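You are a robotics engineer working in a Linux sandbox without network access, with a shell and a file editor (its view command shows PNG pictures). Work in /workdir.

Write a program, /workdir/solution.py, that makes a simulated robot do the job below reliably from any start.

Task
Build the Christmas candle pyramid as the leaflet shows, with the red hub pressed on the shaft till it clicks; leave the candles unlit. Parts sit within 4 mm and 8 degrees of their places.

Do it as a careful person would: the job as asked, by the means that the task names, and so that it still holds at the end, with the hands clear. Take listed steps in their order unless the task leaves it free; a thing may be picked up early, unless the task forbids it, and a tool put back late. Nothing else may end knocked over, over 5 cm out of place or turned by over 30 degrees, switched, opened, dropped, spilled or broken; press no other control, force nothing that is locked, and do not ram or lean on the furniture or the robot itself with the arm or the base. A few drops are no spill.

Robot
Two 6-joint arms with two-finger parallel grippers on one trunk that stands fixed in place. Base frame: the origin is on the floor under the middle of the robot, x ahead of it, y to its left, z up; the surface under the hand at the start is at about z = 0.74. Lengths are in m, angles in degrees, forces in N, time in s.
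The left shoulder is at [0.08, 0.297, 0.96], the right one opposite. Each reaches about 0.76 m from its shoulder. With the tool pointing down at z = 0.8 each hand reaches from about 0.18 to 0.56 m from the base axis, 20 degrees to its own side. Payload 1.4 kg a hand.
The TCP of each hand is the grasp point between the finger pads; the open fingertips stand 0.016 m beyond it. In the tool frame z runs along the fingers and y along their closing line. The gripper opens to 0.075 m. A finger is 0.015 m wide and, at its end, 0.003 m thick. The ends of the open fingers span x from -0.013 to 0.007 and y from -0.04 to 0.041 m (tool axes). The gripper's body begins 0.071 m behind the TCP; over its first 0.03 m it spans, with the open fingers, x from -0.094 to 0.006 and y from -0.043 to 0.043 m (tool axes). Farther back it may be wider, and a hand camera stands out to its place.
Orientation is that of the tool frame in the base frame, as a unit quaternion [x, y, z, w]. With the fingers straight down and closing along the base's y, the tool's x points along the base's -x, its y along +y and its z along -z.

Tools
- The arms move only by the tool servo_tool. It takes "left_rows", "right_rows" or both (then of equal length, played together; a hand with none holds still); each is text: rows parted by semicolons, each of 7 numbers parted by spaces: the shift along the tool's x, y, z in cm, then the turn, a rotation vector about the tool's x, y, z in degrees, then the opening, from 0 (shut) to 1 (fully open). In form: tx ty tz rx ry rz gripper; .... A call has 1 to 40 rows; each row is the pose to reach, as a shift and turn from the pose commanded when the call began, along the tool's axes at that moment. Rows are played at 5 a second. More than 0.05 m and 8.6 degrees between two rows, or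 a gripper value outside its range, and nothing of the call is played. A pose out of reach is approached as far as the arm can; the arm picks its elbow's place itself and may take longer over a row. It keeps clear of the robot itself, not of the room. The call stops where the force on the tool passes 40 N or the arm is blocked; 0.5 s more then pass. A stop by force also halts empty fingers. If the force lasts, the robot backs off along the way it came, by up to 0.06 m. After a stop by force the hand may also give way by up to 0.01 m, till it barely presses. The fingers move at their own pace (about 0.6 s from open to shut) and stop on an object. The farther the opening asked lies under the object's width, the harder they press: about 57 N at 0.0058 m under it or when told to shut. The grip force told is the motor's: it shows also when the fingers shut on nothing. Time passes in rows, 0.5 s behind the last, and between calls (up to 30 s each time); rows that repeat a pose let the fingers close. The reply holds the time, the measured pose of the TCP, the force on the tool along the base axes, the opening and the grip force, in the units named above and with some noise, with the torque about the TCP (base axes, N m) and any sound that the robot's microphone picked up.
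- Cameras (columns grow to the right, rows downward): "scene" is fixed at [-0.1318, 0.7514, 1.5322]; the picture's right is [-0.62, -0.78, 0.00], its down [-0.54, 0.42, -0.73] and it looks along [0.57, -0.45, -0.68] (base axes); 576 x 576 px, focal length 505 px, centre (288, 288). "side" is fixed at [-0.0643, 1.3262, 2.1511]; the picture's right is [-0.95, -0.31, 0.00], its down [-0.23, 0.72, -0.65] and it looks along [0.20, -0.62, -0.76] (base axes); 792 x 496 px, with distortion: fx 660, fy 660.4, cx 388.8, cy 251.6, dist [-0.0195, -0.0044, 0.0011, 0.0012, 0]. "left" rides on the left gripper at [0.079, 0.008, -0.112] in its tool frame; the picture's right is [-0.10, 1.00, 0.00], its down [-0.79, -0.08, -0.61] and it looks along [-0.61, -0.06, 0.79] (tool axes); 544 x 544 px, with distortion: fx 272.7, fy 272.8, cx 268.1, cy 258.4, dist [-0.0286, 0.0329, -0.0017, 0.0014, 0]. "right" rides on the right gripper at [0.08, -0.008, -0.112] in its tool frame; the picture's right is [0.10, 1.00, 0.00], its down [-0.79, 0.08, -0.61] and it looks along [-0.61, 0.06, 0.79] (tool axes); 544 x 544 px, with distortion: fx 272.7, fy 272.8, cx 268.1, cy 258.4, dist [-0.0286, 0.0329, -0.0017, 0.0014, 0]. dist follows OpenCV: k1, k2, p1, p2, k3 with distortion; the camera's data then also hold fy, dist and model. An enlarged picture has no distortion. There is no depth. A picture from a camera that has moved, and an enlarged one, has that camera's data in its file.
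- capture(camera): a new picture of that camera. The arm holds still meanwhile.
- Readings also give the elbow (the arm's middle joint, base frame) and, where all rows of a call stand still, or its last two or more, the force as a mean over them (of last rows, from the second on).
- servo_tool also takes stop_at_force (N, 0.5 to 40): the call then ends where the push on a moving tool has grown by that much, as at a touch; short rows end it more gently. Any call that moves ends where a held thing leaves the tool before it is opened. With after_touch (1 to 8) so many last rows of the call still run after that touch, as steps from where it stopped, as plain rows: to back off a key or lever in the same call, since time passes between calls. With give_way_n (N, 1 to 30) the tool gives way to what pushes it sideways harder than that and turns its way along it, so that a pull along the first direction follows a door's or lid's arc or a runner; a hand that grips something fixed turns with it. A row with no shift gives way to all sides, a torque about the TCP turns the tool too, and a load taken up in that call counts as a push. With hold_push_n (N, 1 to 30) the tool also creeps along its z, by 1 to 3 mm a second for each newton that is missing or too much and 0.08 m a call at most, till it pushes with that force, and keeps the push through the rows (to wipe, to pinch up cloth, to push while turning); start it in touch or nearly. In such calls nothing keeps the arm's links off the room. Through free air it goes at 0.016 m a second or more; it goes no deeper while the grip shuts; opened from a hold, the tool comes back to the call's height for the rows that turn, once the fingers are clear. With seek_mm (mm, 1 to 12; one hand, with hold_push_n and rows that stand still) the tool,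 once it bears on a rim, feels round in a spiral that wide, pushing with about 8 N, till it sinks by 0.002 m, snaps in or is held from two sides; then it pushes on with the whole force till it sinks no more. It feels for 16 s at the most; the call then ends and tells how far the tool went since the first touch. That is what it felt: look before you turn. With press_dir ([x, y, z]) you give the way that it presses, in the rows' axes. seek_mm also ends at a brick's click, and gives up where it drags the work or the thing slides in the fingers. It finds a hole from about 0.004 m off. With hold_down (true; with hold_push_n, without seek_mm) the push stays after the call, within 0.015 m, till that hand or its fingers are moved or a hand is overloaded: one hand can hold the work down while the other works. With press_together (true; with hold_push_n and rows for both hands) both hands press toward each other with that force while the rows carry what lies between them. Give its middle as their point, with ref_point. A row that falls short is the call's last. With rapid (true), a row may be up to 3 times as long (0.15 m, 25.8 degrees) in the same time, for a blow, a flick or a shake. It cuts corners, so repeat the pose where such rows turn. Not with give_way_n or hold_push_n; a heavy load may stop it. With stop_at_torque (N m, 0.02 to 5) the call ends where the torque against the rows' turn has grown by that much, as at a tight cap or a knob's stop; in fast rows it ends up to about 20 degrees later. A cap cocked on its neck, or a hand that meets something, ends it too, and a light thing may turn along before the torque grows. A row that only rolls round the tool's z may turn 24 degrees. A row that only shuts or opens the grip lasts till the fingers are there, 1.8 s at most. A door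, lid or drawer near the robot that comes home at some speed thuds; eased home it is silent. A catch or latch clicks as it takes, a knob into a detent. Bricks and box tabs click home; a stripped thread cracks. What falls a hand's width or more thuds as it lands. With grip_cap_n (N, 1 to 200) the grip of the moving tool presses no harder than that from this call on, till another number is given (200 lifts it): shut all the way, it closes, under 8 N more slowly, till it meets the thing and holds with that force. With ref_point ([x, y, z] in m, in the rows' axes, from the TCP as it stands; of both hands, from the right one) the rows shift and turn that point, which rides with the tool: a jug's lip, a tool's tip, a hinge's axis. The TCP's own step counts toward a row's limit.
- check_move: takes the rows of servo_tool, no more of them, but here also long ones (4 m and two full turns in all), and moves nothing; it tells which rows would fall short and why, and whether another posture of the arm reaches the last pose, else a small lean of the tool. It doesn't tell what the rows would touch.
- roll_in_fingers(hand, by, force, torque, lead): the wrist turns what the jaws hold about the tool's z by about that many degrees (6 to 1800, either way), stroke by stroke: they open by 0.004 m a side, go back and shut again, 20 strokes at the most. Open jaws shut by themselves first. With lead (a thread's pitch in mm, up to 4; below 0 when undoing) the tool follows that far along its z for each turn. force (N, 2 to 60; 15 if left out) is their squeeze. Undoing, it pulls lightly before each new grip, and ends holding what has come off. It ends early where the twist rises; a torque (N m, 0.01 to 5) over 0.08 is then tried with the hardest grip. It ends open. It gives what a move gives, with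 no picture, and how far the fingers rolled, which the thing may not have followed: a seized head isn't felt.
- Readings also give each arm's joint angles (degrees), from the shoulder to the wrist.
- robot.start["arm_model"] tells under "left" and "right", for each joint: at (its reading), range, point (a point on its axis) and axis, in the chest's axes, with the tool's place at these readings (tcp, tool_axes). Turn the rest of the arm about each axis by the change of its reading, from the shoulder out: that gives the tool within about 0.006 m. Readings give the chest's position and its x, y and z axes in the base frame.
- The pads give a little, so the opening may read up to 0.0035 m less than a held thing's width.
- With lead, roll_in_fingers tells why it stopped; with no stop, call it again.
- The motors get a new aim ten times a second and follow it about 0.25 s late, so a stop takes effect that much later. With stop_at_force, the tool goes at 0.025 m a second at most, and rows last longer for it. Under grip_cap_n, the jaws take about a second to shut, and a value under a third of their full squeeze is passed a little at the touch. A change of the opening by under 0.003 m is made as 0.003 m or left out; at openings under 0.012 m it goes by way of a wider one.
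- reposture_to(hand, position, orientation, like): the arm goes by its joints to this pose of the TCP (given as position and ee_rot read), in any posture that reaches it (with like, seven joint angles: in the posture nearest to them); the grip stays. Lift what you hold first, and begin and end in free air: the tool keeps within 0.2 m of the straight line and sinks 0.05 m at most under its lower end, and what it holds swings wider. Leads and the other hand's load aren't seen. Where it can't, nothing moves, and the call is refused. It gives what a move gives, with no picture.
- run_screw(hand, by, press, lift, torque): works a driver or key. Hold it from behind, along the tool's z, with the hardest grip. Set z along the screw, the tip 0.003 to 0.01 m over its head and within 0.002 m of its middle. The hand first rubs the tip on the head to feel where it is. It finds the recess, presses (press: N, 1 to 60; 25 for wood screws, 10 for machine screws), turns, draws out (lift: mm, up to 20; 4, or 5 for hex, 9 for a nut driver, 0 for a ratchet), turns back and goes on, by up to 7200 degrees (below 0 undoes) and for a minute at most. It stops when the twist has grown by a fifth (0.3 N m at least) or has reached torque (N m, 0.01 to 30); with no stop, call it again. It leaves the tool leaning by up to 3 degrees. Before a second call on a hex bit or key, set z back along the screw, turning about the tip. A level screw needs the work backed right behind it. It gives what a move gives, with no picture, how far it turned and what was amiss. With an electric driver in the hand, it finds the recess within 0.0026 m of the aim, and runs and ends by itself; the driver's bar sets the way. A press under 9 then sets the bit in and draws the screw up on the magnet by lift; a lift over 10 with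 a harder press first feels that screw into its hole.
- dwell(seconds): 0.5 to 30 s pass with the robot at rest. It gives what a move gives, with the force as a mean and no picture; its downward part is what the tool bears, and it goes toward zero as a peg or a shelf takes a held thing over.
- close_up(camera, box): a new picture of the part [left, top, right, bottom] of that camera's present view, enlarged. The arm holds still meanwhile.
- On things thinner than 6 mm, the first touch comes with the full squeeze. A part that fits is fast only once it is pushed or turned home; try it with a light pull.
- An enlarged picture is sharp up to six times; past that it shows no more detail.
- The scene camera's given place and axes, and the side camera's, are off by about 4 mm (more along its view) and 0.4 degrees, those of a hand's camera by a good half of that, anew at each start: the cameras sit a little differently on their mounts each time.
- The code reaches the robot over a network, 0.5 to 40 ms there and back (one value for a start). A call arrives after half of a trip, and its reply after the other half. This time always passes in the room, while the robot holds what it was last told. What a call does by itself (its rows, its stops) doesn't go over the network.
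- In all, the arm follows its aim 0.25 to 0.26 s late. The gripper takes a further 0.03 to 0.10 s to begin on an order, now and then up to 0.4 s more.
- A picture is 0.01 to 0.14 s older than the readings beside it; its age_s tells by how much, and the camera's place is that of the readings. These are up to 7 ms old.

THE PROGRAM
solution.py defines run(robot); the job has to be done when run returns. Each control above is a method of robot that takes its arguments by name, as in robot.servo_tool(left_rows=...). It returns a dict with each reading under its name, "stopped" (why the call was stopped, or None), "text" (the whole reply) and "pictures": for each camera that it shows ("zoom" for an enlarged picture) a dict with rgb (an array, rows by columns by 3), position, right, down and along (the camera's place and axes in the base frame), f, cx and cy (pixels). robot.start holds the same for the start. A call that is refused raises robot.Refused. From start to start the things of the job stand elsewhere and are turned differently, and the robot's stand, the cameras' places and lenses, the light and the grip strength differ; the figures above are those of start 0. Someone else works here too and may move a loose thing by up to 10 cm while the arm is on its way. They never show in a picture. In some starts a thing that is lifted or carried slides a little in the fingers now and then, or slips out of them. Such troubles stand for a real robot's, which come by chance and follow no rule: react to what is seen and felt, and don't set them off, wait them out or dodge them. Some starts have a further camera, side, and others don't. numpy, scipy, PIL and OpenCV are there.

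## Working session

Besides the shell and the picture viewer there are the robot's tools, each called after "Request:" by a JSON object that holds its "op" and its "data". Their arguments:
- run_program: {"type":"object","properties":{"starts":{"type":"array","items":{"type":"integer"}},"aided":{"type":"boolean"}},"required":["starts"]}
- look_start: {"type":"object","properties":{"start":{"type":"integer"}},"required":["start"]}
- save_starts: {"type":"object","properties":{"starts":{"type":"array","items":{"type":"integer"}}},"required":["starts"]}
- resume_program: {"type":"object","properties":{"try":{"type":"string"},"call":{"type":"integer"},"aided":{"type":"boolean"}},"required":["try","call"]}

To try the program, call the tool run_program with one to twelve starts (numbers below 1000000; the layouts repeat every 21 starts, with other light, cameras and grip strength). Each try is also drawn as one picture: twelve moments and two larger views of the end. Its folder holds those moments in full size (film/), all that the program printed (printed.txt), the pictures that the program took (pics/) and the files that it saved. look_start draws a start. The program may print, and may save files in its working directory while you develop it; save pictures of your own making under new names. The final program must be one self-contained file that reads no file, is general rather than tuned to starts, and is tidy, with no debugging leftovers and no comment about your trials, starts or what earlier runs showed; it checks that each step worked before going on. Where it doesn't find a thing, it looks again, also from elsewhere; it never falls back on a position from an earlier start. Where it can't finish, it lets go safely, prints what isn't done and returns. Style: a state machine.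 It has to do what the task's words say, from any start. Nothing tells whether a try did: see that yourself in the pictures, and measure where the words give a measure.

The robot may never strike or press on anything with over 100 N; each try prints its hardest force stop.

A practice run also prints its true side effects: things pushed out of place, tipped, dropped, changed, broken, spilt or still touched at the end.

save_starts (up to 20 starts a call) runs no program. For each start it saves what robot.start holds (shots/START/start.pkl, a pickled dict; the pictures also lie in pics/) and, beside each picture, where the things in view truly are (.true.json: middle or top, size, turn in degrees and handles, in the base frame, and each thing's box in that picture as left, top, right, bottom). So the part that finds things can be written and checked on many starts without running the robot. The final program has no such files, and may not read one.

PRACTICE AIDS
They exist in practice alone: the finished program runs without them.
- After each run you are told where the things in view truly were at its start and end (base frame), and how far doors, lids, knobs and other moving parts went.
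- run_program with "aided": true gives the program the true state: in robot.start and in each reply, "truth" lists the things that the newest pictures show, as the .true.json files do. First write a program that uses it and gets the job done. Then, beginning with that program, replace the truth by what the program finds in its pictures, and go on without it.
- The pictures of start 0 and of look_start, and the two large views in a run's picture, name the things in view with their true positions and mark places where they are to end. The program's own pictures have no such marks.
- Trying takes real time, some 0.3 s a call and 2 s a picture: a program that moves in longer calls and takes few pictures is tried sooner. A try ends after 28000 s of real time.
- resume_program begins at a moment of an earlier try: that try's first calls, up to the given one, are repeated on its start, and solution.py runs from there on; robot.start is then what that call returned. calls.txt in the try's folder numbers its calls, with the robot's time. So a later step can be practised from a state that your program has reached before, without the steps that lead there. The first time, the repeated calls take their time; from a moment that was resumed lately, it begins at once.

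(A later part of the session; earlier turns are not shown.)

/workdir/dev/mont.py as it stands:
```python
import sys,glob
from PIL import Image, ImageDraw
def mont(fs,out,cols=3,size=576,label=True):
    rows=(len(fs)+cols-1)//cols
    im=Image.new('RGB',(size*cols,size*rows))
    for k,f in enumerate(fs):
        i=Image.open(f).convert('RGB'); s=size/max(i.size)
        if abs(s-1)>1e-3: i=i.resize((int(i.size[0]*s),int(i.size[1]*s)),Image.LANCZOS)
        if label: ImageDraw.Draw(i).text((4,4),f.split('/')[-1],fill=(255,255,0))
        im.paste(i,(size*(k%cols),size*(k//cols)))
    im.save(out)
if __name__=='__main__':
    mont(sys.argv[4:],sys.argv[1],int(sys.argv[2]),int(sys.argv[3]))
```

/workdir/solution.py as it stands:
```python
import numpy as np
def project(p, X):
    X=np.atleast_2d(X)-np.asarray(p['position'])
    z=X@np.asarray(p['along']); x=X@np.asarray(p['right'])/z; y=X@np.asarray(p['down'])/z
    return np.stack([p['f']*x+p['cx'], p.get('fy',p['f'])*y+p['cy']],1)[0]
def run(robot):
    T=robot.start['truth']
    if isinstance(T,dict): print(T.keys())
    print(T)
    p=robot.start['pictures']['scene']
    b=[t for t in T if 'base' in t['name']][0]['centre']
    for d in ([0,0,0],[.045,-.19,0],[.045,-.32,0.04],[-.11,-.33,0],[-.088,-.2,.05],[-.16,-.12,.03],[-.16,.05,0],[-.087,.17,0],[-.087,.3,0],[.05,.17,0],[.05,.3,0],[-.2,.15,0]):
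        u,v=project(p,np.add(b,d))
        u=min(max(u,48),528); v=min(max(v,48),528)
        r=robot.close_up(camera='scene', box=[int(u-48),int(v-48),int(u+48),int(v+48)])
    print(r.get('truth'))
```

Request:
{"op": "run_program", "data": {"starts": [37,15], "aided": true}}

```text
start 37: the program ran to its end; ended at 0 s after 12 calls; force stops 0; side effects: none; picture: runs/006_start37/film.png
truly, at the start (base frame, m): eight-sided pyramid base middle [0.57, 0.01, 0.758], turned -90.0 degrees; white turntable middle [0.615, -0.309, 0.84], turned -90.0 degrees; wooden snowman middle [0.651, 0.195, 0.778], turned -158.0 degrees; wooden fir tree middle [0.446, 0.129, 0.764], turned 114.0 degrees; wooden fir tree middle [0.408, 0.01, 0.785], turned -90.0 degrees; turned pillar middle [0.482, -0.128, 0.819], turned -90.0 degrees; turned pillar middle [0.482, -0.174, 0.819], turned -90.0 degrees; turned pillar middle [0.482, -0.22, 0.819], turned -90.0 degrees; turned pillar middle [0.482, -0.266, 0.819], turned -90.0 degrees; top cross middle [0.615, -0.182, 0.761], turned -90.0 degrees; fan paddle middle [0.468, 0.344, 0.771], turned 56.0 degrees; fan paddle middle [0.483, 0.255, 0.771], turned -90.0 degrees; fan paddle middle [0.548, 0.169, 0.767], turned -93.0 degrees; fan paddle middle [0.619, 0.33, 0.771], turned -90.0 degrees; fan paddle middle [0.619, 0.255, 0.771], turned -90.0 degrees; fan paddle middle [0.348, 0.228, 0.751], turned -156.0 degrees
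truly, at the end (base frame, m): eight-sided pyramid base middle [0.57, 0.01, 0.758], turned -90.0 degrees; white turntable middle [0.615, -0.309, 0.84], turned -90.0 degrees; wooden snowman middle [0.651, 0.195, 0.778], turned -158.0 degrees; wooden fir tree middle [0.446, 0.129, 0.764], turned 114.0 degrees; wooden fir tree middle [0.408, 0.01, 0.785], turned -90.0 degrees; turned pillar middle [0.482, -0.128, 0.819], turned -90.0 degrees; turned pillar middle [0.482, -0.174, 0.819], turned -90.0 degrees; turned pillar middle [0.482, -0.22, 0.819], turned -90.0 degrees; turned pillar middle [0.482, -0.266, 0.819], turned -90.0 degrees; top cross middle [0.615, -0.182, 0.761], turned -90.0 degrees; fan paddle middle [0.468, 0.344, 0.771], turned 56.0 degrees; fan paddle middle [0.483, 0.255, 0.771], turned -90.0 degrees; fan paddle middle [0.548, 0.169, 0.767], turned -93.0 degrees; fan paddle middle [0.619, 0.33, 0.771], turned -90.0 degrees; fan paddle middle [0.619, 0.255, 0.771], turned -90.0 degrees; fan paddle middle [0.348, 0.228, 0.751], turned -156.0 degrees
, 'foot_top_z': [0.756, 0.786]}, {'name': 'fan paddle', 'centre': [0.348, 0.228, 0.751], 'size': [0.038, 0.116, 0.03], 'yaw': -156.0, 'tilt': 32, 'foot_top_z': [0.724, 0.778]}]
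[{'name': 'eight-sided pyramid base', 'centre': [0.57, 0.01, 0.758], 'size': [0.206, 0.206, 0.018], 'yaw': -90.0, 'tilt': 0, 'foot_top_z': [0.749, 0.767]}, {'name': 'white turntable', 'centre': [0.615, -0.309, 0.84], 'size': [0.112, 0.112, 0.18], 'yaw': -90.0, 'tilt': 0, 'foot_top_z': [0.75, 0.93]}, {'name': 'wooden snowman', 'centre': [0.651, 0.195, 0.778], 'size': [0.028, 0.028, 0.059], 'yaw': -158.0, 'tilt': 0, 'foot_top_z': [0.749, 0.808]}, {'name': 'wooden fir tree', 'centre': [0.446, 0.129, 0.764], 'size': [0.03, 0.03, 0.067], 'yaw': 114.0, 'tilt': 90, 'foot_top_z': [0.745, 0.782]}, {'name': 'wooden fir tree', 'centre': [0.408, 0.01, 0.785], 'size': [0.03, 0.03, 0.067], 'yaw': -90.0, 'tilt': 0, 'foot_top_z': [0.752, 0.819]}, {'name': 'turned pillar', 'centre': [0.482, -0.128, 0.819], 'size': [0.016, 0.016, 0.137], 'yaw': -90.0, 'tilt': 0, 'foot_top_z': [0.751, 0.888]}, {'name': 'turned pillar', 'centre': [0.482, -0.174, 0.819], 'size': [0.016, 0.016, 0.137], 'yaw': -90.0, 'tilt': 0, 'foot_top_z': [0.751, 0.888]}, {'name': 'turned pillar', 'centre': [0.482, -0.22, 0.819], 'size': [0.016, 0.016, 0.137], 'yaw': -90.0, 'tilt': 0, 'foot_top_z': [0.751, 0.888]}, {'name': 'turned pillar', 'centre': [0.482, -0.266, 0.819], 'size': [0.016, 0.016, 0.137], 'yaw': -90.0, 'tilt': 0, 'foot_top_z': [0.751, 0.888]}, {'name': 'top cross', 'centre': [0.615, -0.182, 0.761], 'size': [0.128, 0.128, 0.024], 'yaw': -90.0, 'tilt': 0, 'foot_top_z': [0.749, 0.773]}, {'name': 'fan paddle', 'centre': [0.468, 0.344, 0.771], 'size': [0.038, 0.116, 0.03], 'yaw': 56.0, 'tilt': 0, 'foot_top_z': [0.756, 0.786]}, {'name': 'fan paddle', 'centre': [0.483, 0.255, 0.771], 'size': [0.038, 0.116, 0.03], 'yaw': -90.0, 'tilt': 0, 'foot_top_z': [0.756, 0.786]}, {'name': 'fan paddle', 'centre': [0.548, 0.169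, 0.767], 'size': [0.038, 0.116, 0.03], 'yaw': -93.0, 'tilt': 30, 'foot_top_z': [0.74, 0.793]}, {'name': 'fan paddle', 'centre': [0.619, 0.33, 0.771], 'size': [0.038, 0.116, 0.03], 'yaw': -90.0, 'tilt': 0, 'foot_top_z': [0.756, 0.786]}, {'name': 'fan paddle', 'centre': [0.619, 0.255, 0.771], 'size': [0.038, 0.116, 0.03], 'yaw': -90.0, 'tilt': 0, 'foot_top_z': [0.756, 0.786]}, {'name': 'fan paddle', 'centre': [0.348, 0.228, 0.751], 'size': [0.038, 0.116, 0.03], 'yaw': -156.0, 'tilt': 32, 'foot_top_z': [0.724, 0.778]}]

start 15: the program ran to its end; ended at 0 s after 12 calls; force stops 0; side effects: none; picture: runs/006_start15/film.png
truly, at the start (base frame, m): eight-sided pyramid base middle [0.52, 0.11, 0.758], turned -90.0 degrees; white turntable middle [0.565, -0.209, 0.84], turned -90.0 degrees; wooden snowman middle [0.294, 0.174, 0.769], turned -13.0 degrees; wooden fir tree middle [0.295, 0.273, 0.773], turned 72.0 degrees; wooden fir tree middle [0.288, 0.105, 0.752], turned -132.0 degrees; turned pillar middle [0.432, -0.028, 0.819], turned -90.0 degrees; turned pillar middle [0.432, -0.074, 0.819], turned -90.0 degrees; turned pillar middle [0.432, -0.12, 0.819], turned -90.0 degrees; turned pillar middle [0.432, -0.166, 0.819], turned -90.0 degrees; top cross middle [0.565, -0.082, 0.761], turned -90.0 degrees; fan paddle middle [0.36, 0.464, 0.765], turned 48.0 degrees; fan paddle middle [0.432, 0.355, 0.771], turned -90.0 degrees; fan paddle middle [0.432, 0.28, 0.771], turned -90.0 degrees; fan paddle middle [0.568, 0.43, 0.771], turned -90.0 degrees; fan paddle middle [0.568, 0.355, 0.771], turned -90.0 degrees; fan paddle middle [0.589, 0.285, 0.767], turned -71.0 degrees
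truly, at the end (base frame, m): eight-sided pyramid base middle [0.52, 0.11, 0.758], turned -90.0 degrees; white turntable middle [0.565, -0.209, 0.84], turned -90.0 degrees; wooden snowman middle [0.294, 0.174, 0.769], turned -13.0 degrees; wooden fir tree middle [0.295, 0.273, 0.773], turned 72.0 degrees; wooden fir tree middle [0.288, 0.105, 0.752], turned -132.0 degrees; turned pillar middle [0.432, -0.028, 0.819], turned -90.0 degrees; turned pillar middle [0.432, -0.074, 0.819], turned -90.0 degrees; turned pillar middle [0.432, -0.12, 0.819], turned -90.0 degrees; turned pillar middle [0.432, -0.166, 0.819], turned -90.0 degrees; top cross middle [0.565, -0.082, 0.761], turned -90.0 degrees; fan paddle middle [0.36, 0.464, 0.765], turned 48.0 degrees; fan paddle middle [0.432, 0.355, 0.771], turned -90.0 degrees; fan paddle middle [0.432, 0.28, 0.771], turned -90.0 degrees; fan paddle middle [0.568, 0.43, 0.771], turned -90.0 degrees; fan paddle middle [0.568, 0.355, 0.771], turned -90.0 degrees; fan paddle middle [0.589, 0.285, 0.767], turned -71.0 degrees
lt': 0, 'foot_top_z': [0.756, 0.786]}, {'name': 'fan paddle', 'centre': [0.589, 0.285, 0.767], 'size': [0.038, 0.116, 0.03], 'yaw': -71.0, 'tilt': 11, 'foot_top_z': [0.74, 0.793]}]
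[{'name': 'eight-sided pyramid base', 'centre': [0.52, 0.11, 0.758], 'size': [0.206, 0.206, 0.018], 'yaw': -90.0, 'tilt': 0, 'foot_top_z': [0.749, 0.767]}, {'name': 'white turntable', 'centre': [0.565, -0.209, 0.84], 'size': [0.112, 0.112, 0.18], 'yaw': -90.0, 'tilt': 0, 'foot_top_z': [0.75, 0.93]}, {'name': 'wooden snowman', 'centre': [0.294, 0.174, 0.769], 'size': [0.028, 0.028, 0.059], 'yaw': -13.0, 'tilt': 0, 'foot_top_z': [0.74, 0.799]}, {'name': 'wooden fir tree', 'centre': [0.295, 0.273, 0.773], 'size': [0.03, 0.03, 0.067], 'yaw': 72.0, 'tilt': 0, 'foot_top_z': [0.74, 0.807]}, {'name': 'wooden fir tree', 'centre': [0.288, 0.105, 0.752], 'size': [0.03, 0.03, 0.067], 'yaw': -132.0, 'tilt': 104, 'foot_top_z': [0.726, 0.778]}, {'name': 'turned pillar', 'centre': [0.432, -0.028, 0.819], 'size': [0.016, 0.016, 0.137], 'yaw': -90.0, 'tilt': 0, 'foot_top_z': [0.751, 0.888]}, {'name': 'turned pillar', 'centre': [0.432, -0.074, 0.819], 'size': [0.016, 0.016, 0.137], 'yaw': -90.0, 'tilt': 0, 'foot_top_z': [0.751, 0.888]}, {'name': 'turned pillar', 'centre': [0.432, -0.12, 0.819], 'size': [0.016, 0.016, 0.137], 'yaw': -90.0, 'tilt': 0, 'foot_top_z': [0.751, 0.888]}, {'name': 'turned pillar', 'centre': [0.432, -0.166, 0.819], 'size': [0.016, 0.016, 0.137], 'yaw': -90.0, 'tilt': 0, 'foot_top_z': [0.751, 0.888]}, {'name': 'top cross', 'centre': [0.565, -0.082, 0.761], 'size': [0.128, 0.128, 0.024], 'yaw': -90.0, 'tilt': 0, 'foot_top_z': [0.749, 0.773]}, {'name': 'fan paddle', 'centre': [0.36, 0.464, 0.765], 'size': [0.038, 0.116, 0.03], 'yaw': 48.0, 'tilt': 20, 'foot_top_z': [0.733, 0.797]}, {'name': 'fan paddle', 'centre': [0.432, 0.355, 0.771], 'size': [0.038, 0.116, 0.03], 'yaw': -90.0, 'tilt': 0, 'foot_top_z': [0.756, 0.786]}, {'name': 'fan paddle', 'centre': [0.432, 0.28, 0.771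], 'size': [0.038, 0.116, 0.03], 'yaw': -90.0, 'tilt': 0, 'foot_top_z': [0.756, 0.786]}, {'name': 'fan paddle', 'centre': [0.568, 0.43, 0.771], 'size': [0.038, 0.116, 0.03], 'yaw': -90.0, 'tilt': 0, 'foot_top_z': [0.756, 0.786]}, {'name': 'fan paddle', 'centre': [0.568, 0.355, 0.771], 'size': [0.038, 0.116, 0.03], 'yaw': -90.0, 'tilt': 0, 'foot_top_z': [0.756, 0.786]}, {'name': 'fan paddle', 'centre': [0.589, 0.285, 0.767], 'size': [0.038, 0.116, 0.03], 'yaw': -71.0, 'tilt': 11, 'foot_top_z': [0.74, 0.793]}]
```

```bash
cd /workdir; python3 dev/mont.py tmp/a.png 4 480 runs/006_start37/pics/*zoom.png; python3 dev/mont.py tmp/b.png 4 480 runs/006_start15/pics/*zoom.png
```

```text
(no output)
```

View /workdir/tmp/a.png

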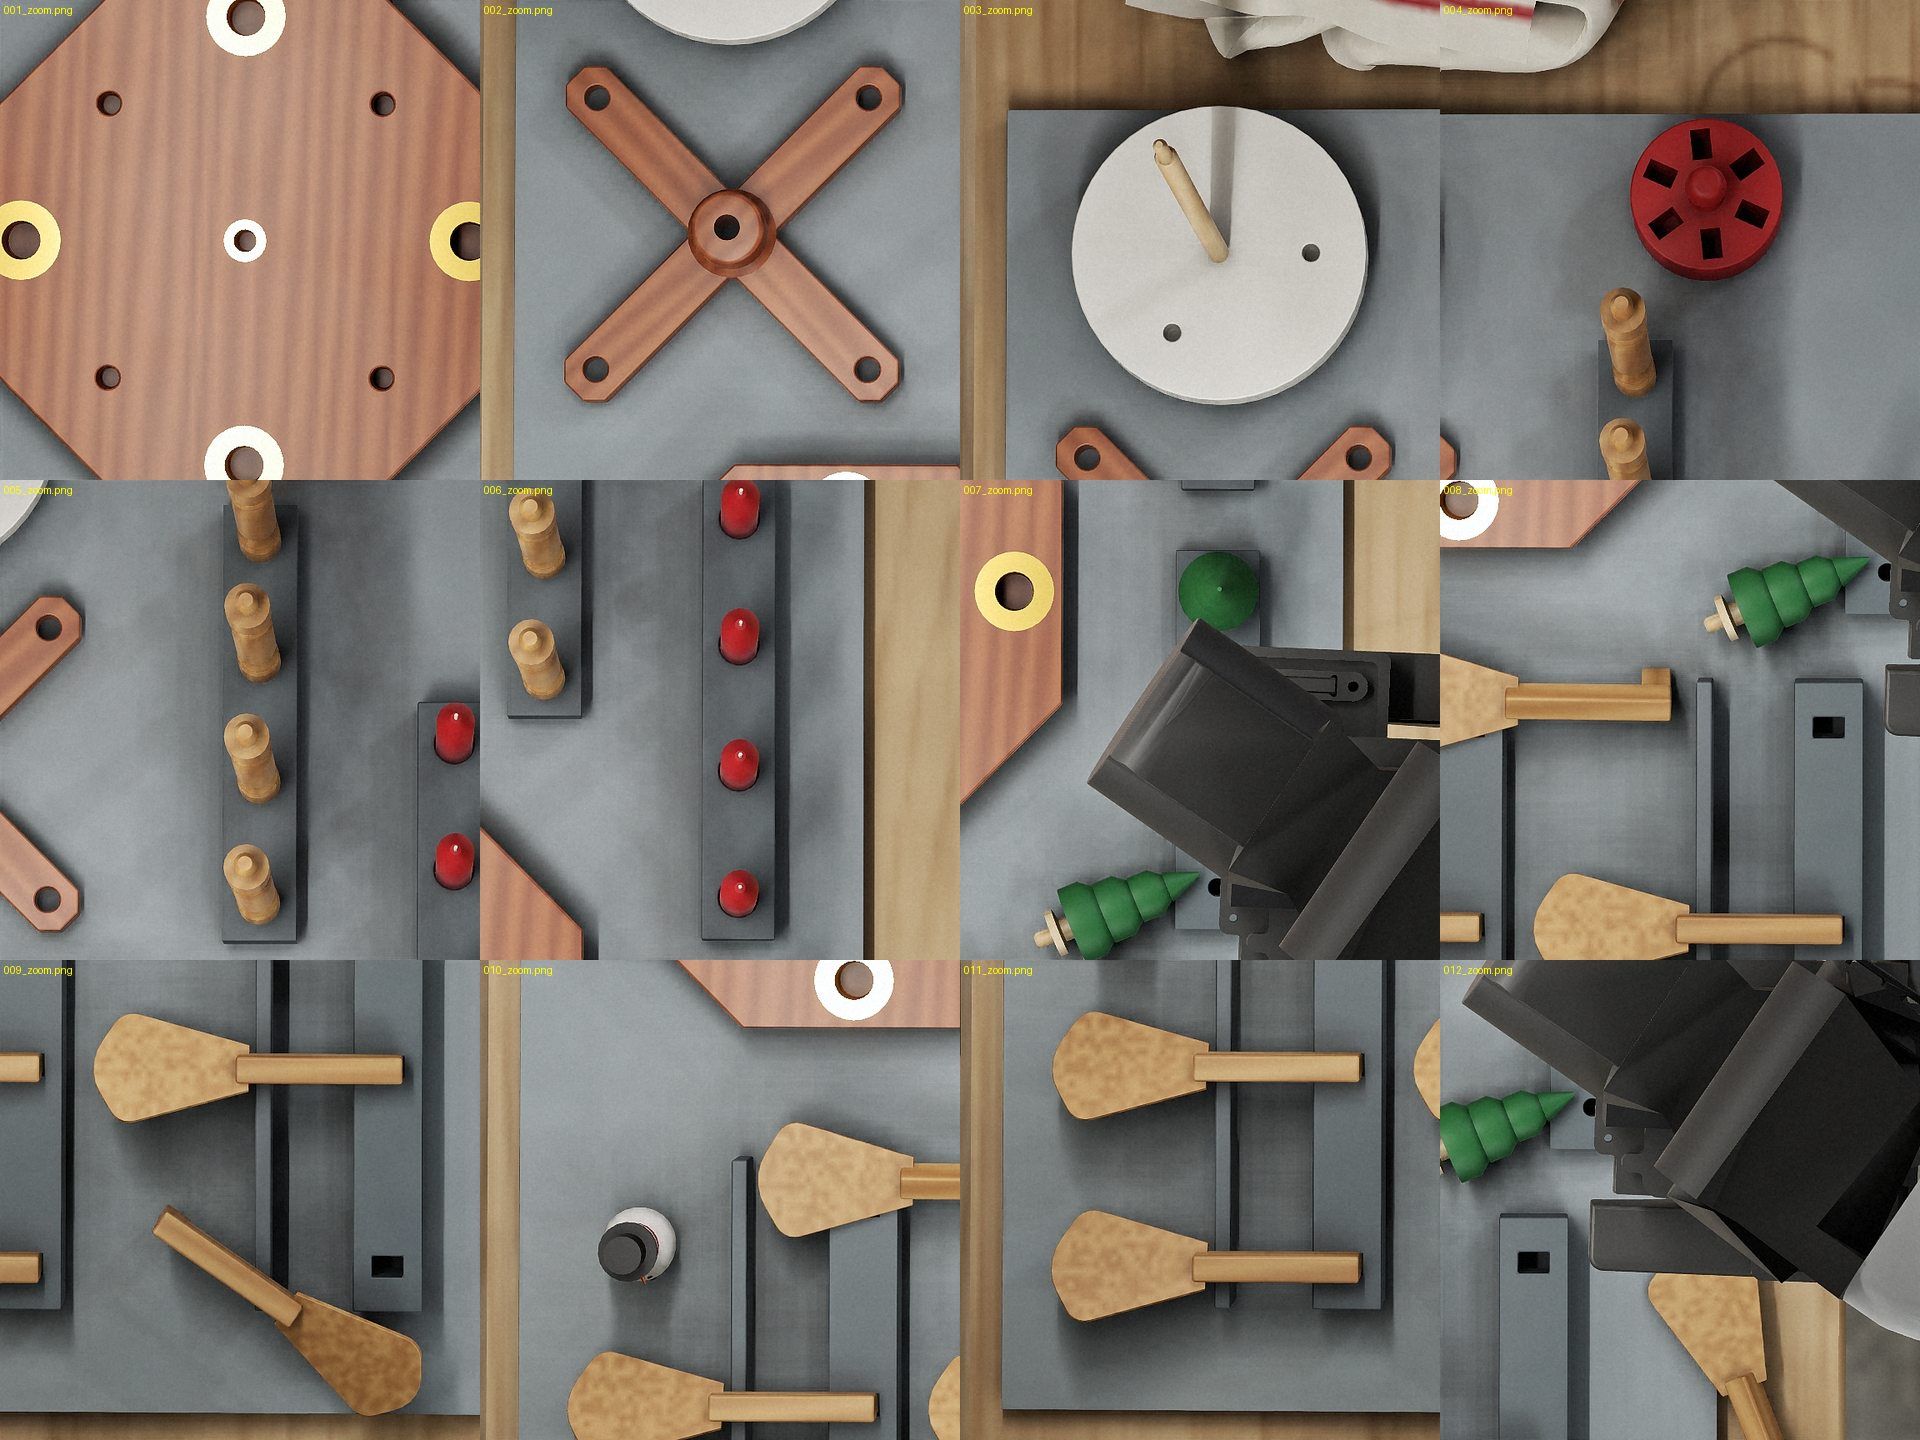

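View /workdir/tmp/b.png

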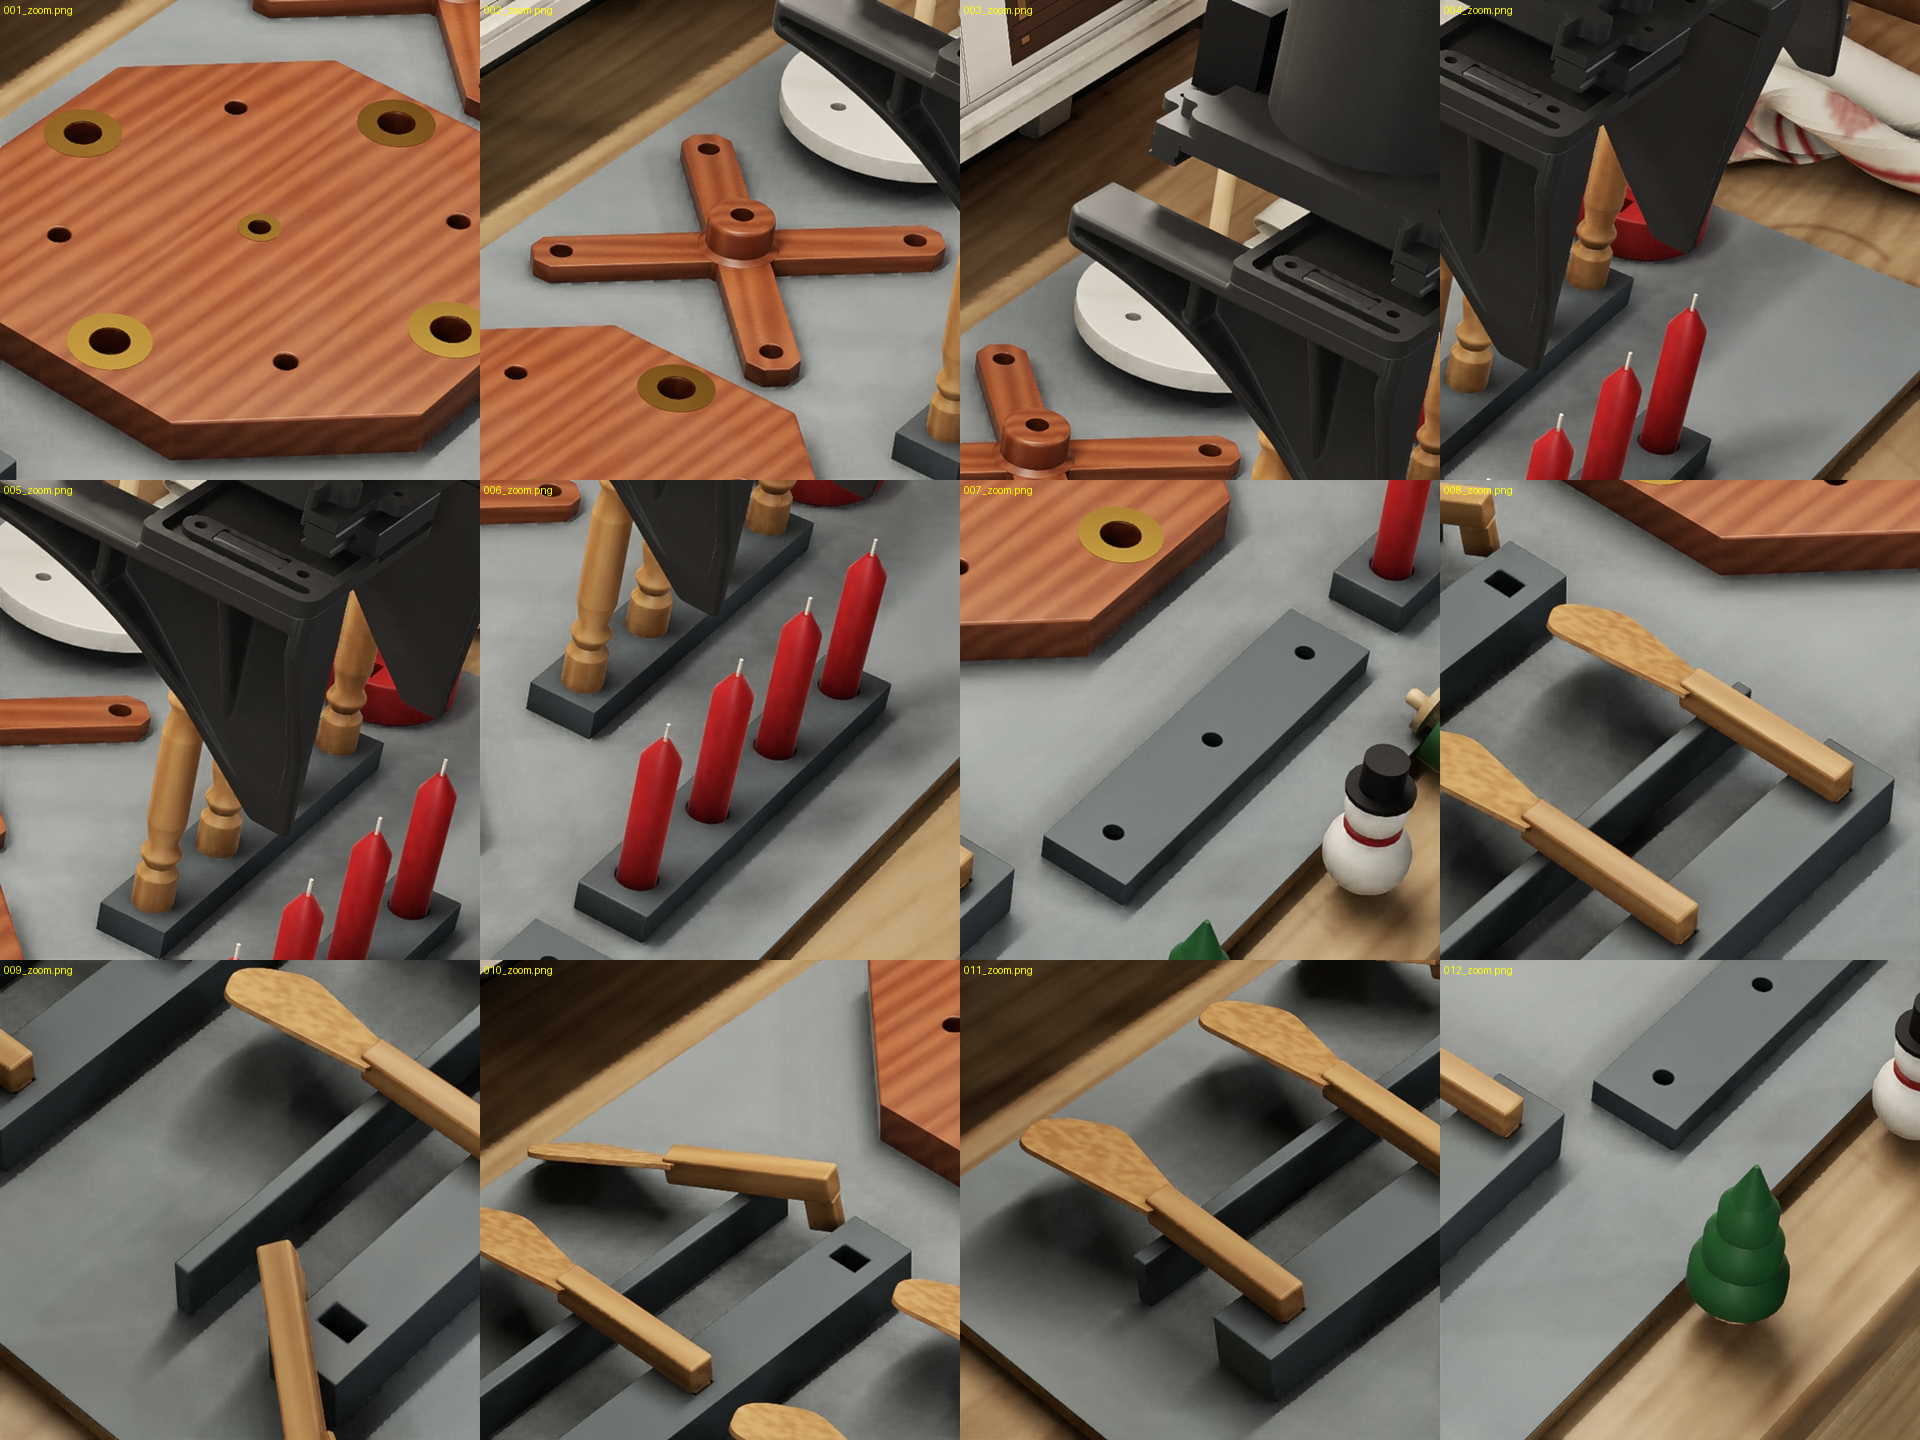

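```bash
cd /workdir; pip list 2>/dev/null | head -30; which gcc g++ cc; python3 - <<'E'
import pickle, numpy as np
from scipy.spatial.transform import Rotation as Ro
np.set_printoptions(precision=4,suppress=True,linewidth=150)
for arm in ('left','right'):
  acc=[]
  for s in range(40):
    d=pickle.load(open(f'shots/{s}/start.pkl','rb'))
    m=d['arm_model'][arm]
    P=np.array(m['point']);A=np.array(m['axis']);q=np.array(m['at'])
    tcp=np.array(m['tcp']);R=np.array(m['tool_axes']).T
    q0=np.array([0,0,0,90,90,90,0.])
    for j in range(6,-1,-1):
        if j==2: continue
        r=Ro.from_rotvec(A[j]/np.linalg.norm(A[j])*np.radians(q0[j]-q[j])).as_matrix()
        tcp=r@(tcp-P[j])+P[j]; R=r@R
        for k in range(j+1,7): P[k]=r@(P[k]-P[j])+P[j]; A[k]=r@A[k]
    acc.append(np.vstack([P,A,tcp,R,d['chest position'],q-np.array(d[arm+'_joint angles']), ] [:5]))
  acc=np.array(acc)
  print(arm); print(np.hstack([acc.mean(0),acc.std(0)]))
  print(m['range'])
E
```

```text
left
[[ 0.06    0.3    -0.0409  0.      0.      0.    ]
 [ 0.08    0.3    -0.      0.      0.      0.    ]
 [ 0.08    0.3    -0.      0.      0.      0.    ]
 [ 0.08    0.3     0.264   0.      0.      0.    ]
 [ 0.325   0.3     0.324   0.      0.      0.    ]
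 [ 0.3645  0.3     0.25    0.      0.      0.    ]
 [ 0.325   0.3     0.2147  0.      0.      0.    ]
 [ 0.      0.     -1.      0.      0.      0.    ]
 [ 0.      1.      0.      0.      0.      0.    ]
 [ 0.      0.      0.      0.      0.      0.    ]
 [ 0.      1.     -0.      0.      0.      0.    ]
 [ 0.      1.     -0.      0.      0.      0.    ]
 [ 1.     -0.     -0.      0.      0.0001  0.0001]
 [ 0.      0.      1.      0.0001  0.0001  0.    ]
 [ 0.281   0.3     0.0837  0.      0.      0.    ]
 [-1.      0.     -0.      0.      0.0001  0.0001]
 [ 0.      1.     -0.      0.0001  0.      0.0001]
 [ 0.     -0.     -1.      0.0001  0.0001  0.    ]
 [ 0.     -0.      0.96    0.0001  0.0001  0.0001]]
[[-148.0, 173.0], [-88.0, 118.0], [0.0, 0.0], [2.0, 175.0], [-88.0, 88.0], [2.0, 178.0], [-118.0, 118.0]]
right
[[ 0.06   -0.3    -0.0409  0.      0.      0.    ]
 [ 0.08   -0.3    -0.      0.      0.      0.    ]
 [ 0.08   -0.3    -0.      0.      0.      0.    ]
 [ 0.08   -0.3     0.264   0.      0.      0.    ]
 [ 0.325  -0.3     0.324   0.      0.      0.    ]
 [ 0.3645 -0.3     0.25    0.      0.      0.    ]
 [ 0.325  -0.3     0.2147  0.      0.      0.    ]
 [ 0.      0.      1.      0.      0.      0.    ]
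 [ 0.      1.      0.      0.0001  0.      0.    ]
 [ 0.      0.      0.      0.      0.      0.    ]
 [ 0.      1.     -0.      0.0001  0.      0.    ]
 [ 0.      1.     -0.      0.0001  0.      0.    ]
 [-1.      0.      0.      0.      0.0001  0.0001]
 [-0.     -0.     -1.      0.0001  0.0001  0.    ]
 [ 0.281  -0.3     0.0837  0.      0.      0.    ]
 [-1.     -0.     -0.      0.      0.0001  0.0001]
 [-0.      1.     -0.      0.0001  0.      0.0001]
 [ 0.      0.     -1.      0.0001  0.0001  0.    ]
 [ 0.     -0.      0.96    0.0001  0.0001  0.0001]]
[[-148.0, 173.0], [-88.0, 118.0], [0.0, 0.0], [2.0, 175.0], [-88.0, 88.0], [2.0, 178.0], [-118.0, 118.0]]which: no gcc in (/usr/local/sbin:/usr/local/bin:/usr/sbin:/usr/bin:/sbin:/bin)
which: no g++ in (/usr/local/sbin:/usr/local/bin:/usr/sbin:/usr/bin:/sbin:/bin)
which: no cc in (/usr/local/sbin:/usr/local/bin:/usr/sbin:/usr/bin:/sbin:/bin)
```

Request:
{"op": "look_start", "data": {"start": 19}}

```text
time_s: 0.0
left_position: [0.2972, 0.1507, 0.9702]
left_ee_rot: [0.003, 1.0, 0.001, -0.003]
left_contact_force: [-0.2, 0.3, 0.1]
left_wrist_torque: [-0.01, 0.02, 0.0]
left_gripper_width: 0.0749
left_grip_force: 0.0
left_joint angles: [28.0, 10.4, 0.0, 95.4, 74.5, 89.9, 27.6]
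left_elbow: [0.1201, 0.268, 1.22]
right_position: [0.2602, -0.4657, 0.9692]
right_ee_rot: [0.004, 1.0, -0.005, 0.0]
right_contact_force: [0.4, -0.5, -0.3]
right_wrist_torque: [-0.01, 0.01, -0.01]
right_gripper_width: 0.0749
right_grip_force: 0.1
right_joint angles: [-33.9, 4.8, 0.0, 102.1, 72.8, 90.5, -33.5]
right_elbow: [0.0951, -0.323, 1.2233]
chest position: [-0.0, 0.0001, 0.9601]
chest axes: [[1.0, -0.0004, 0.0], [0.0004, 1.0, 0.0], [0.0, 0.0, 1.0]]
pictures: runs/007_start19/pics/000_scene.png, runs/007_start19/pics/000_right.png, runs/007_start19/pics/000_left.png, runs/007_start19/pics/000_side.png
```

View /workdir/runs/007_start19/pics/000_scene.png

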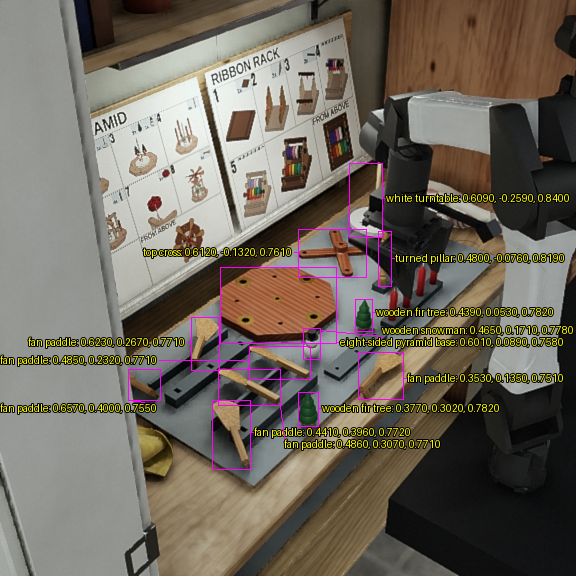

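```bash
cd /workdir; mkdir -p src; cat > src/a_geo.py <<'E'
import math
import time

import cv2
import numpy as np
from scipy.spatial.transform import Rotation

cv2.setNumThreads(1)

# ---------------------------------------------------------------------------------------------
# Geometry. Poses are 4x4 matrices, lengths are in metres, angles in radians.
# ---------------------------------------------------------------------------------------------

MM = 0.001
DEG = math.pi / 180
EX, EY, EZ = np.eye(3)


def vec(*values):
    return np.array(values, float)


def norm(v):
    return np.linalg.norm(v, axis=-1)


def unit(v):
    return v / np.maximum(norm(v), 1e-12)[..., None]


def wrap(angle, period=2 * math.pi):
    return (angle + period / 2) % period - period / 2


def rot(rotvec):
    return cv2.Rodrigues(np.asarray(rotvec, float))[0]


def rotvec(matrix):
    return Rotation.from_matrix(matrix).as_rotvec()


def rot_about(axis, angle):
    """Rotation matrices about the x, y or z axis (0, 1, 2), for any array of angles."""
    angle = np.asarray(angle, float)
    i, j = (axis + 1) % 3, (axis + 2) % 3
    out = np.zeros(angle.shape + (3, 3))
    out[..., axis, axis] = 1
    out[..., i, i] = out[..., j, j] = np.cos(angle)
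    out[..., j, i] = np.sin(angle)
    out[..., i, j] = -np.sin(angle)
    return out


def rx(angle):
    return rot_about(0, angle)


def ry(angle):
    return rot_about(1, angle)


def rz(angle):
    return rot_about(2, angle)


def rot_between(a, b):
    """The shortest rotation that takes the unit vector a to the unit vector b."""
    axis = np.cross(a, b)
    if norm(axis) < 1e-9 and a @ b < 0:
        axis = np.cross(a, EX if abs(a[0]) < 0.9 else EY) * 1e-9
    return rot(unit(axis) * math.atan2(norm(axis), a @ b))


def pose(position=(0, 0, 0), rotation=None):
    position = np.asarray(position, float)
    rotation = np.eye(3) if rotation is None else rotation
    out = np.zeros(np.broadcast_shapes(position.shape[:-1], rotation.shape[:-2]) + (4, 4))
    out[..., :3, :3] = rotation
    out[..., :3, 3] = position
    out[..., 3, 3] = 1
    return out


def inv(T):
    back = np.swapaxes(T[..., :3, :3], -1, -2)
    return pose(-(back @ T[..., :3, 3:])[..., 0], back)


def apply(T, points):
    """Points (n, 3) or one point, carried by one pose or by an array of poses."""
    points = np.asarray(points, float)
    if points.ndim == 1:
        return T[..., :3, :3] @ points + T[..., :3, 3]
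    return points @ np.swapaxes(T[..., :3, :3], -1, -2) + T[..., None, :3, 3]


def shifted(T, shift):
    out = np.array(T)
    out[..., :3, 3] += shift
    return out


def turned(T, rotation, centre):
    return pose(centre - rotation @ centre, rotation) @ T


def nudged(T, step):
    """The pose shifted by step[:3] and turned about its own origin by step[3:], in the outer axes."""
    return pose(T[:3, 3] + step[:3], rot(step[3:]) @ T[:3, :3])


def gap(A, B):
    """The step that takes pose A to pose B."""
    return np.concatenate([B[:3, 3] - A[:3, 3], rotvec(B[:3, :3] @ A[:3, :3].T)])


def yaw_of(T):
    return math.atan2(T[1, 0] - T[0, 1], T[0, 0] + T[1, 1])


def polar(radius, angle, z=0.0):
    return vec(radius * math.cos(angle), radius * math.sin(angle), z)


# ---------------------------------------------------------------------------------------------
# Arm kinematics. The six angles are swing, shoulder, elbow, wrist pitch, wrist yaw and roll,
# all zero with the upper arm upright, the forearm ahead and the fingers pointing down.
# ---------------------------------------------------------------------------------------------

SHOULDER_AHEAD = 0.02
UPPER_ARM = 0.264
FOREARM = vec(0.245, 0, 0.06)
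WRIST_DROP = 0.074
WRIST_TO_TCP = vec(0.044, 0, 0.1663)
FINGERS_DOWN = np.diag([-1.0, 1.0, -1.0])
JOINT_LOW = vec(-148, -88, -88, -178, -88, -118) * DEG
JOINT_HIGH = vec(148, 118, 85, -2, 88, 118) * DEG


def arm_frames(root, q):
    """The joints' places (..., 6, 3), their axes (..., 6, 3) and the tool's pose."""
    q = np.asarray(q, float)
    swing = rz(q[..., 0])
    upper = swing @ ry(q[..., 1])
    fore = upper @ ry(q[..., 2])
    pitch = fore @ ry(q[..., 3])
    yaw = pitch @ rx(q[..., 4])
    tool = yaw @ rz(q[..., 5]) @ FINGERS_DOWN
    shoulder = root + swing[..., 0] * SHOULDER_AHEAD
    elbow = shoulder + upper[..., 2] * UPPER_ARM
    knuckle = elbow + fore @ FOREARM
    wrist = knuckle - pitch[..., 2] * WRIST_DROP
    points = np.stack([root + 0 * wrist, shoulder, elbow, knuckle, wrist, wrist], -2)
    axes = np.stack([swing[..., 2]] + [swing[..., 1]] * 3 + [pitch[..., 0], yaw[..., 2]], -2)
    return points, axes, pose(wrist + tool @ WRIST_TO_TCP, tool)


def arm_angles(root, T):
    """Joint angles for tool poses, and the room left to the nearest limit (below 0: out of reach)."""
    wrist = T[..., :3, 3] - T[..., :3, :3] @ WRIST_TO_TCP - root
    swing = np.arctan2(wrist[..., 1], wrist[..., 0])
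    M = rz(-swing) @ T[..., :3, :3] @ FINGERS_DOWN
    pitch = np.arctan2(M[..., 0, 2], M[..., 2, 2])
    yaw = -np.arcsin(np.clip(M[..., 1, 2], -1, 1))
    roll = np.arctan2(M[..., 1, 0], M[..., 1, 1])
    ahead = norm(wrist[..., :2]) - SHOULDER_AHEAD + WRIST_DROP * np.sin(pitch)
    up = wrist[..., 2] + WRIST_DROP * np.cos(pitch)
    fore = norm(FOREARM)
    cosine = (ahead ** 2 + up ** 2 - UPPER_ARM ** 2 - fore ** 2) / (2 * UPPER_ARM * fore)
    bend = np.arccos(np.clip(cosine, -1, 1))
    shoulder = np.arctan2(ahead, up) - np.arctan2(fore * np.sin(bend), UPPER_ARM + fore * np.cos(bend))
    elbow = bend - math.atan2(FOREARM[0], FOREARM[2])
    q = np.stack([swing, shoulder, elbow, wrap(pitch - shoulder - elbow + math.pi / 2) - math.pi / 2,
                  yaw, roll], -1)
    room = np.minimum(q - JOINT_LOW, JOINT_HIGH - q).min(-1)
    return q, np.minimum(room, (0.97 - cosine) * 2)


def tool_axes(heading, lean, spin=0.0):
    """Fingers down with the camera behind, leaned toward the heading and spun about their own axis."""
    return rz(heading) @ ry(-np.asarray(lean)) @ rz(spin) @ FINGERS_DOWN
E
cat > dev/rec.py <<'E'
import pickle as _pk
class Rec:
    """dev: wraps the robot, logs every call"""
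    def __init__(s,robot):
        s._r=robot; s.start=robot.start; s.Refused=robot.Refused; s.n=0; s.k=0
        s._f=open('log.pkl','wb'); s._put('start',{},robot.start,0)
    def _put(s,name,kw,r,dt):
        o={k:v for k,v in r.items() if k!='pictures'}
        o['pictures']={c:{k:v for k,v in p.items() if k!='rgb'} for c,p in r['pictures'].items()}
        if r['pictures'] and name!='start': s.k+=1
        _pk.dump(dict(name=name,kw=kw,r=o,pic=s.k,n=s.n,dt=dt),s._f); s._f.flush()
    def note(s,tag,**kw):
        _pk.dump(dict(name='note',tag=tag,kw=kw,n=s.n,pic=s.k),s._f); s._f.flush()
    def __getattr__(s,name):
        def f(**kw):
            t=time.time(); r=getattr(s._r,name)(**kw); s.n+=1
            s._put(name,kw,r,time.time()-t); return r
        return f
E
cat > dev/simple.py <<'E'
def read_pose(r,h):
    return pose(r[h+'_position'],Rotation.from_quat(r[h+'_ee_rot']).as_matrix())
class SArm:
    def __init__(s,robot,h):
        s.robot=robot; s.h=h; s.r=robot.start; s.cmd=read_pose(s.r,h); s.open=1.0
        s.root=vec(0.06,0.3 if h=='left' else -0.3,0.96)
    def go(s,T,speed=0.025,hold=0,**kw):
        q,room=arm_angles(s.root,T)
        if room<0: print('unreachable',T[:3,3],room); return None
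        d=gap(s.cmd,T); n=max(1,int(math.ceil(max(norm(d[:3])/speed,norm(d[3:])/(5*DEG)))))
        rows=[]
        for i in list(range(1,n+1))+[n]*hold:
            D=inv(s.cmd)@nudged(s.cmd,d*i/n)
            rows.append(' '.join('%.4f'%v for v in [*(D[:3,3]*100),*(rotvec(D[:3,:3])/DEG),s.open]))
        s.r=s.robot.servo_tool(**{s.h+'_rows':';'.join(rows)},**kw)
        s.cmd=T; s.robot.note('cmd',h=s.h,T=T)
        if s.r['stopped']: print('stopped',s.r['stopped'])
        return s.r
E
cat > dev/expA.py <<'E'
def run(robot):
    robot=Rec(robot)
    L=SArm(robot,'left'); R=SArm(robot,'right')
    rng=np.random.default_rng(1)
    def shoot(a):
        robot.capture(camera=a.h)
    R.go(pose((0.28,-0.42,1.0),tool_axes(0,0)))
    for a,other,park in ((L,R,(0.26,0.45,1.0)),(R,L,(0.28,-0.42,1.0))):
        k=0
        while k<30:
            p=vec(rng.uniform(.33,.56),rng.uniform(-.1,.4) if a is L else rng.uniform(-.3,.15),0)
            p[2]=rng.uniform(.96,1.0) if p[1]<0.1 else rng.uniform(.88,.97)
            az=math.atan2(p[1]-a.root[1],p[0]-a.root[0])
            T=pose(p,tool_axes(az+rng.uniform(-.5,.5),rng.uniform(-.15,.55),rng.uniform(-1.3,1.3)))
            if arm_angles(a.root,T)[1]<0.06: continue
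            mid=nudged(a.cmd,gap(a.cmd,T)/2); mid[2,3]=max(mid[2,3],0.97)
            if arm_angles(a.root,mid)[1]<0.03: continue
            a.go(mid); a.go(T); shoot(a); k+=1
        T=pose((0.47,0.1 if a is L else 0.02,0.97),tool_axes(-0.4 if a is L else 0.6,0.25))
        a.go(T); a.go(shifted(T,(0,0,-0.06)) if a is L else T); T=a.cmd
        robot.note('fine',h=a.h)
        for ax in (EX,EY,EZ):
            for d in (0,1,2,3,4,5,6,5,4,3,2,1,0,-1,-2,0):
                a.go(shifted(T,ax*d*MM)); robot.close_up(camera=a.h,box=[136,100,408,372])
        robot.note('end')
        a.go(shifted(T,(0,0,0.05)))
        a.go(pose(park,tool_axes(0,0)))
E
cat src/a_geo.py dev/rec.py dev/simple.py dev/expA.py > solution.py
python3 - <<'E'
exec(open('/workdir/src/a_geo.py').read())
import pickle
for s in (0,5,19):
  d=pickle.load(open(f'/workdir/shots/{s}/start.pkl','rb'))
  for h,sg in (('left',1),('right',-1)):
    j=np.array(d['arm_model'][h]['at'])
    q=vec(-sg*j[0],j[1],j[3]-90,j[4]-90,sg*(j[5]-90),sg*j[6])*DEG
    root=vec(.06,.3*sg,.96)
    T=arm_frames(root,q)[2]
    Tr=pose(d[h+'_position'],Rotation.from_quat(d[h+'_ee_rot']).as_matrix())
    print(np.round(gap(T,Tr)*1000,2), np.round((arm_angles(root,T)[0]-q),6), arm_angles(root,T)[1])
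E
```

```text
[-0.02 -0.26  0.08  1.08 -1.24 -0.95] [ 0. -0.  0. -0. -0. -0.] 0.1757546556758292
[-0.12 -0.15  0.1  -0.22  0.99  0.67] [ 0. -0.  0.  0.  0. -0.] 0.15446163880149794
[ 0.05 -0.08  0.16  0.64  0.06 -0.92] [ 0. -0.  0. -0.  0.  0.] 0.2321287905152461
[ 0.02  0.01  0.01 -0.33  0.32  0.42] [-0. -0.  0.  0.  0.  0.] 0.23108159296404868
[ 0.19 -0.13 -0.19  0.3  -0.21 -0.25] [-0. -0.  0. -0.  0.  0.] 0.23561944901923543
[-0.08 -0.33  0.16  0.5  -0.29 -0.99] [ 0. -0.  0. -0.  0.  0.] 0.2654645792283375
```

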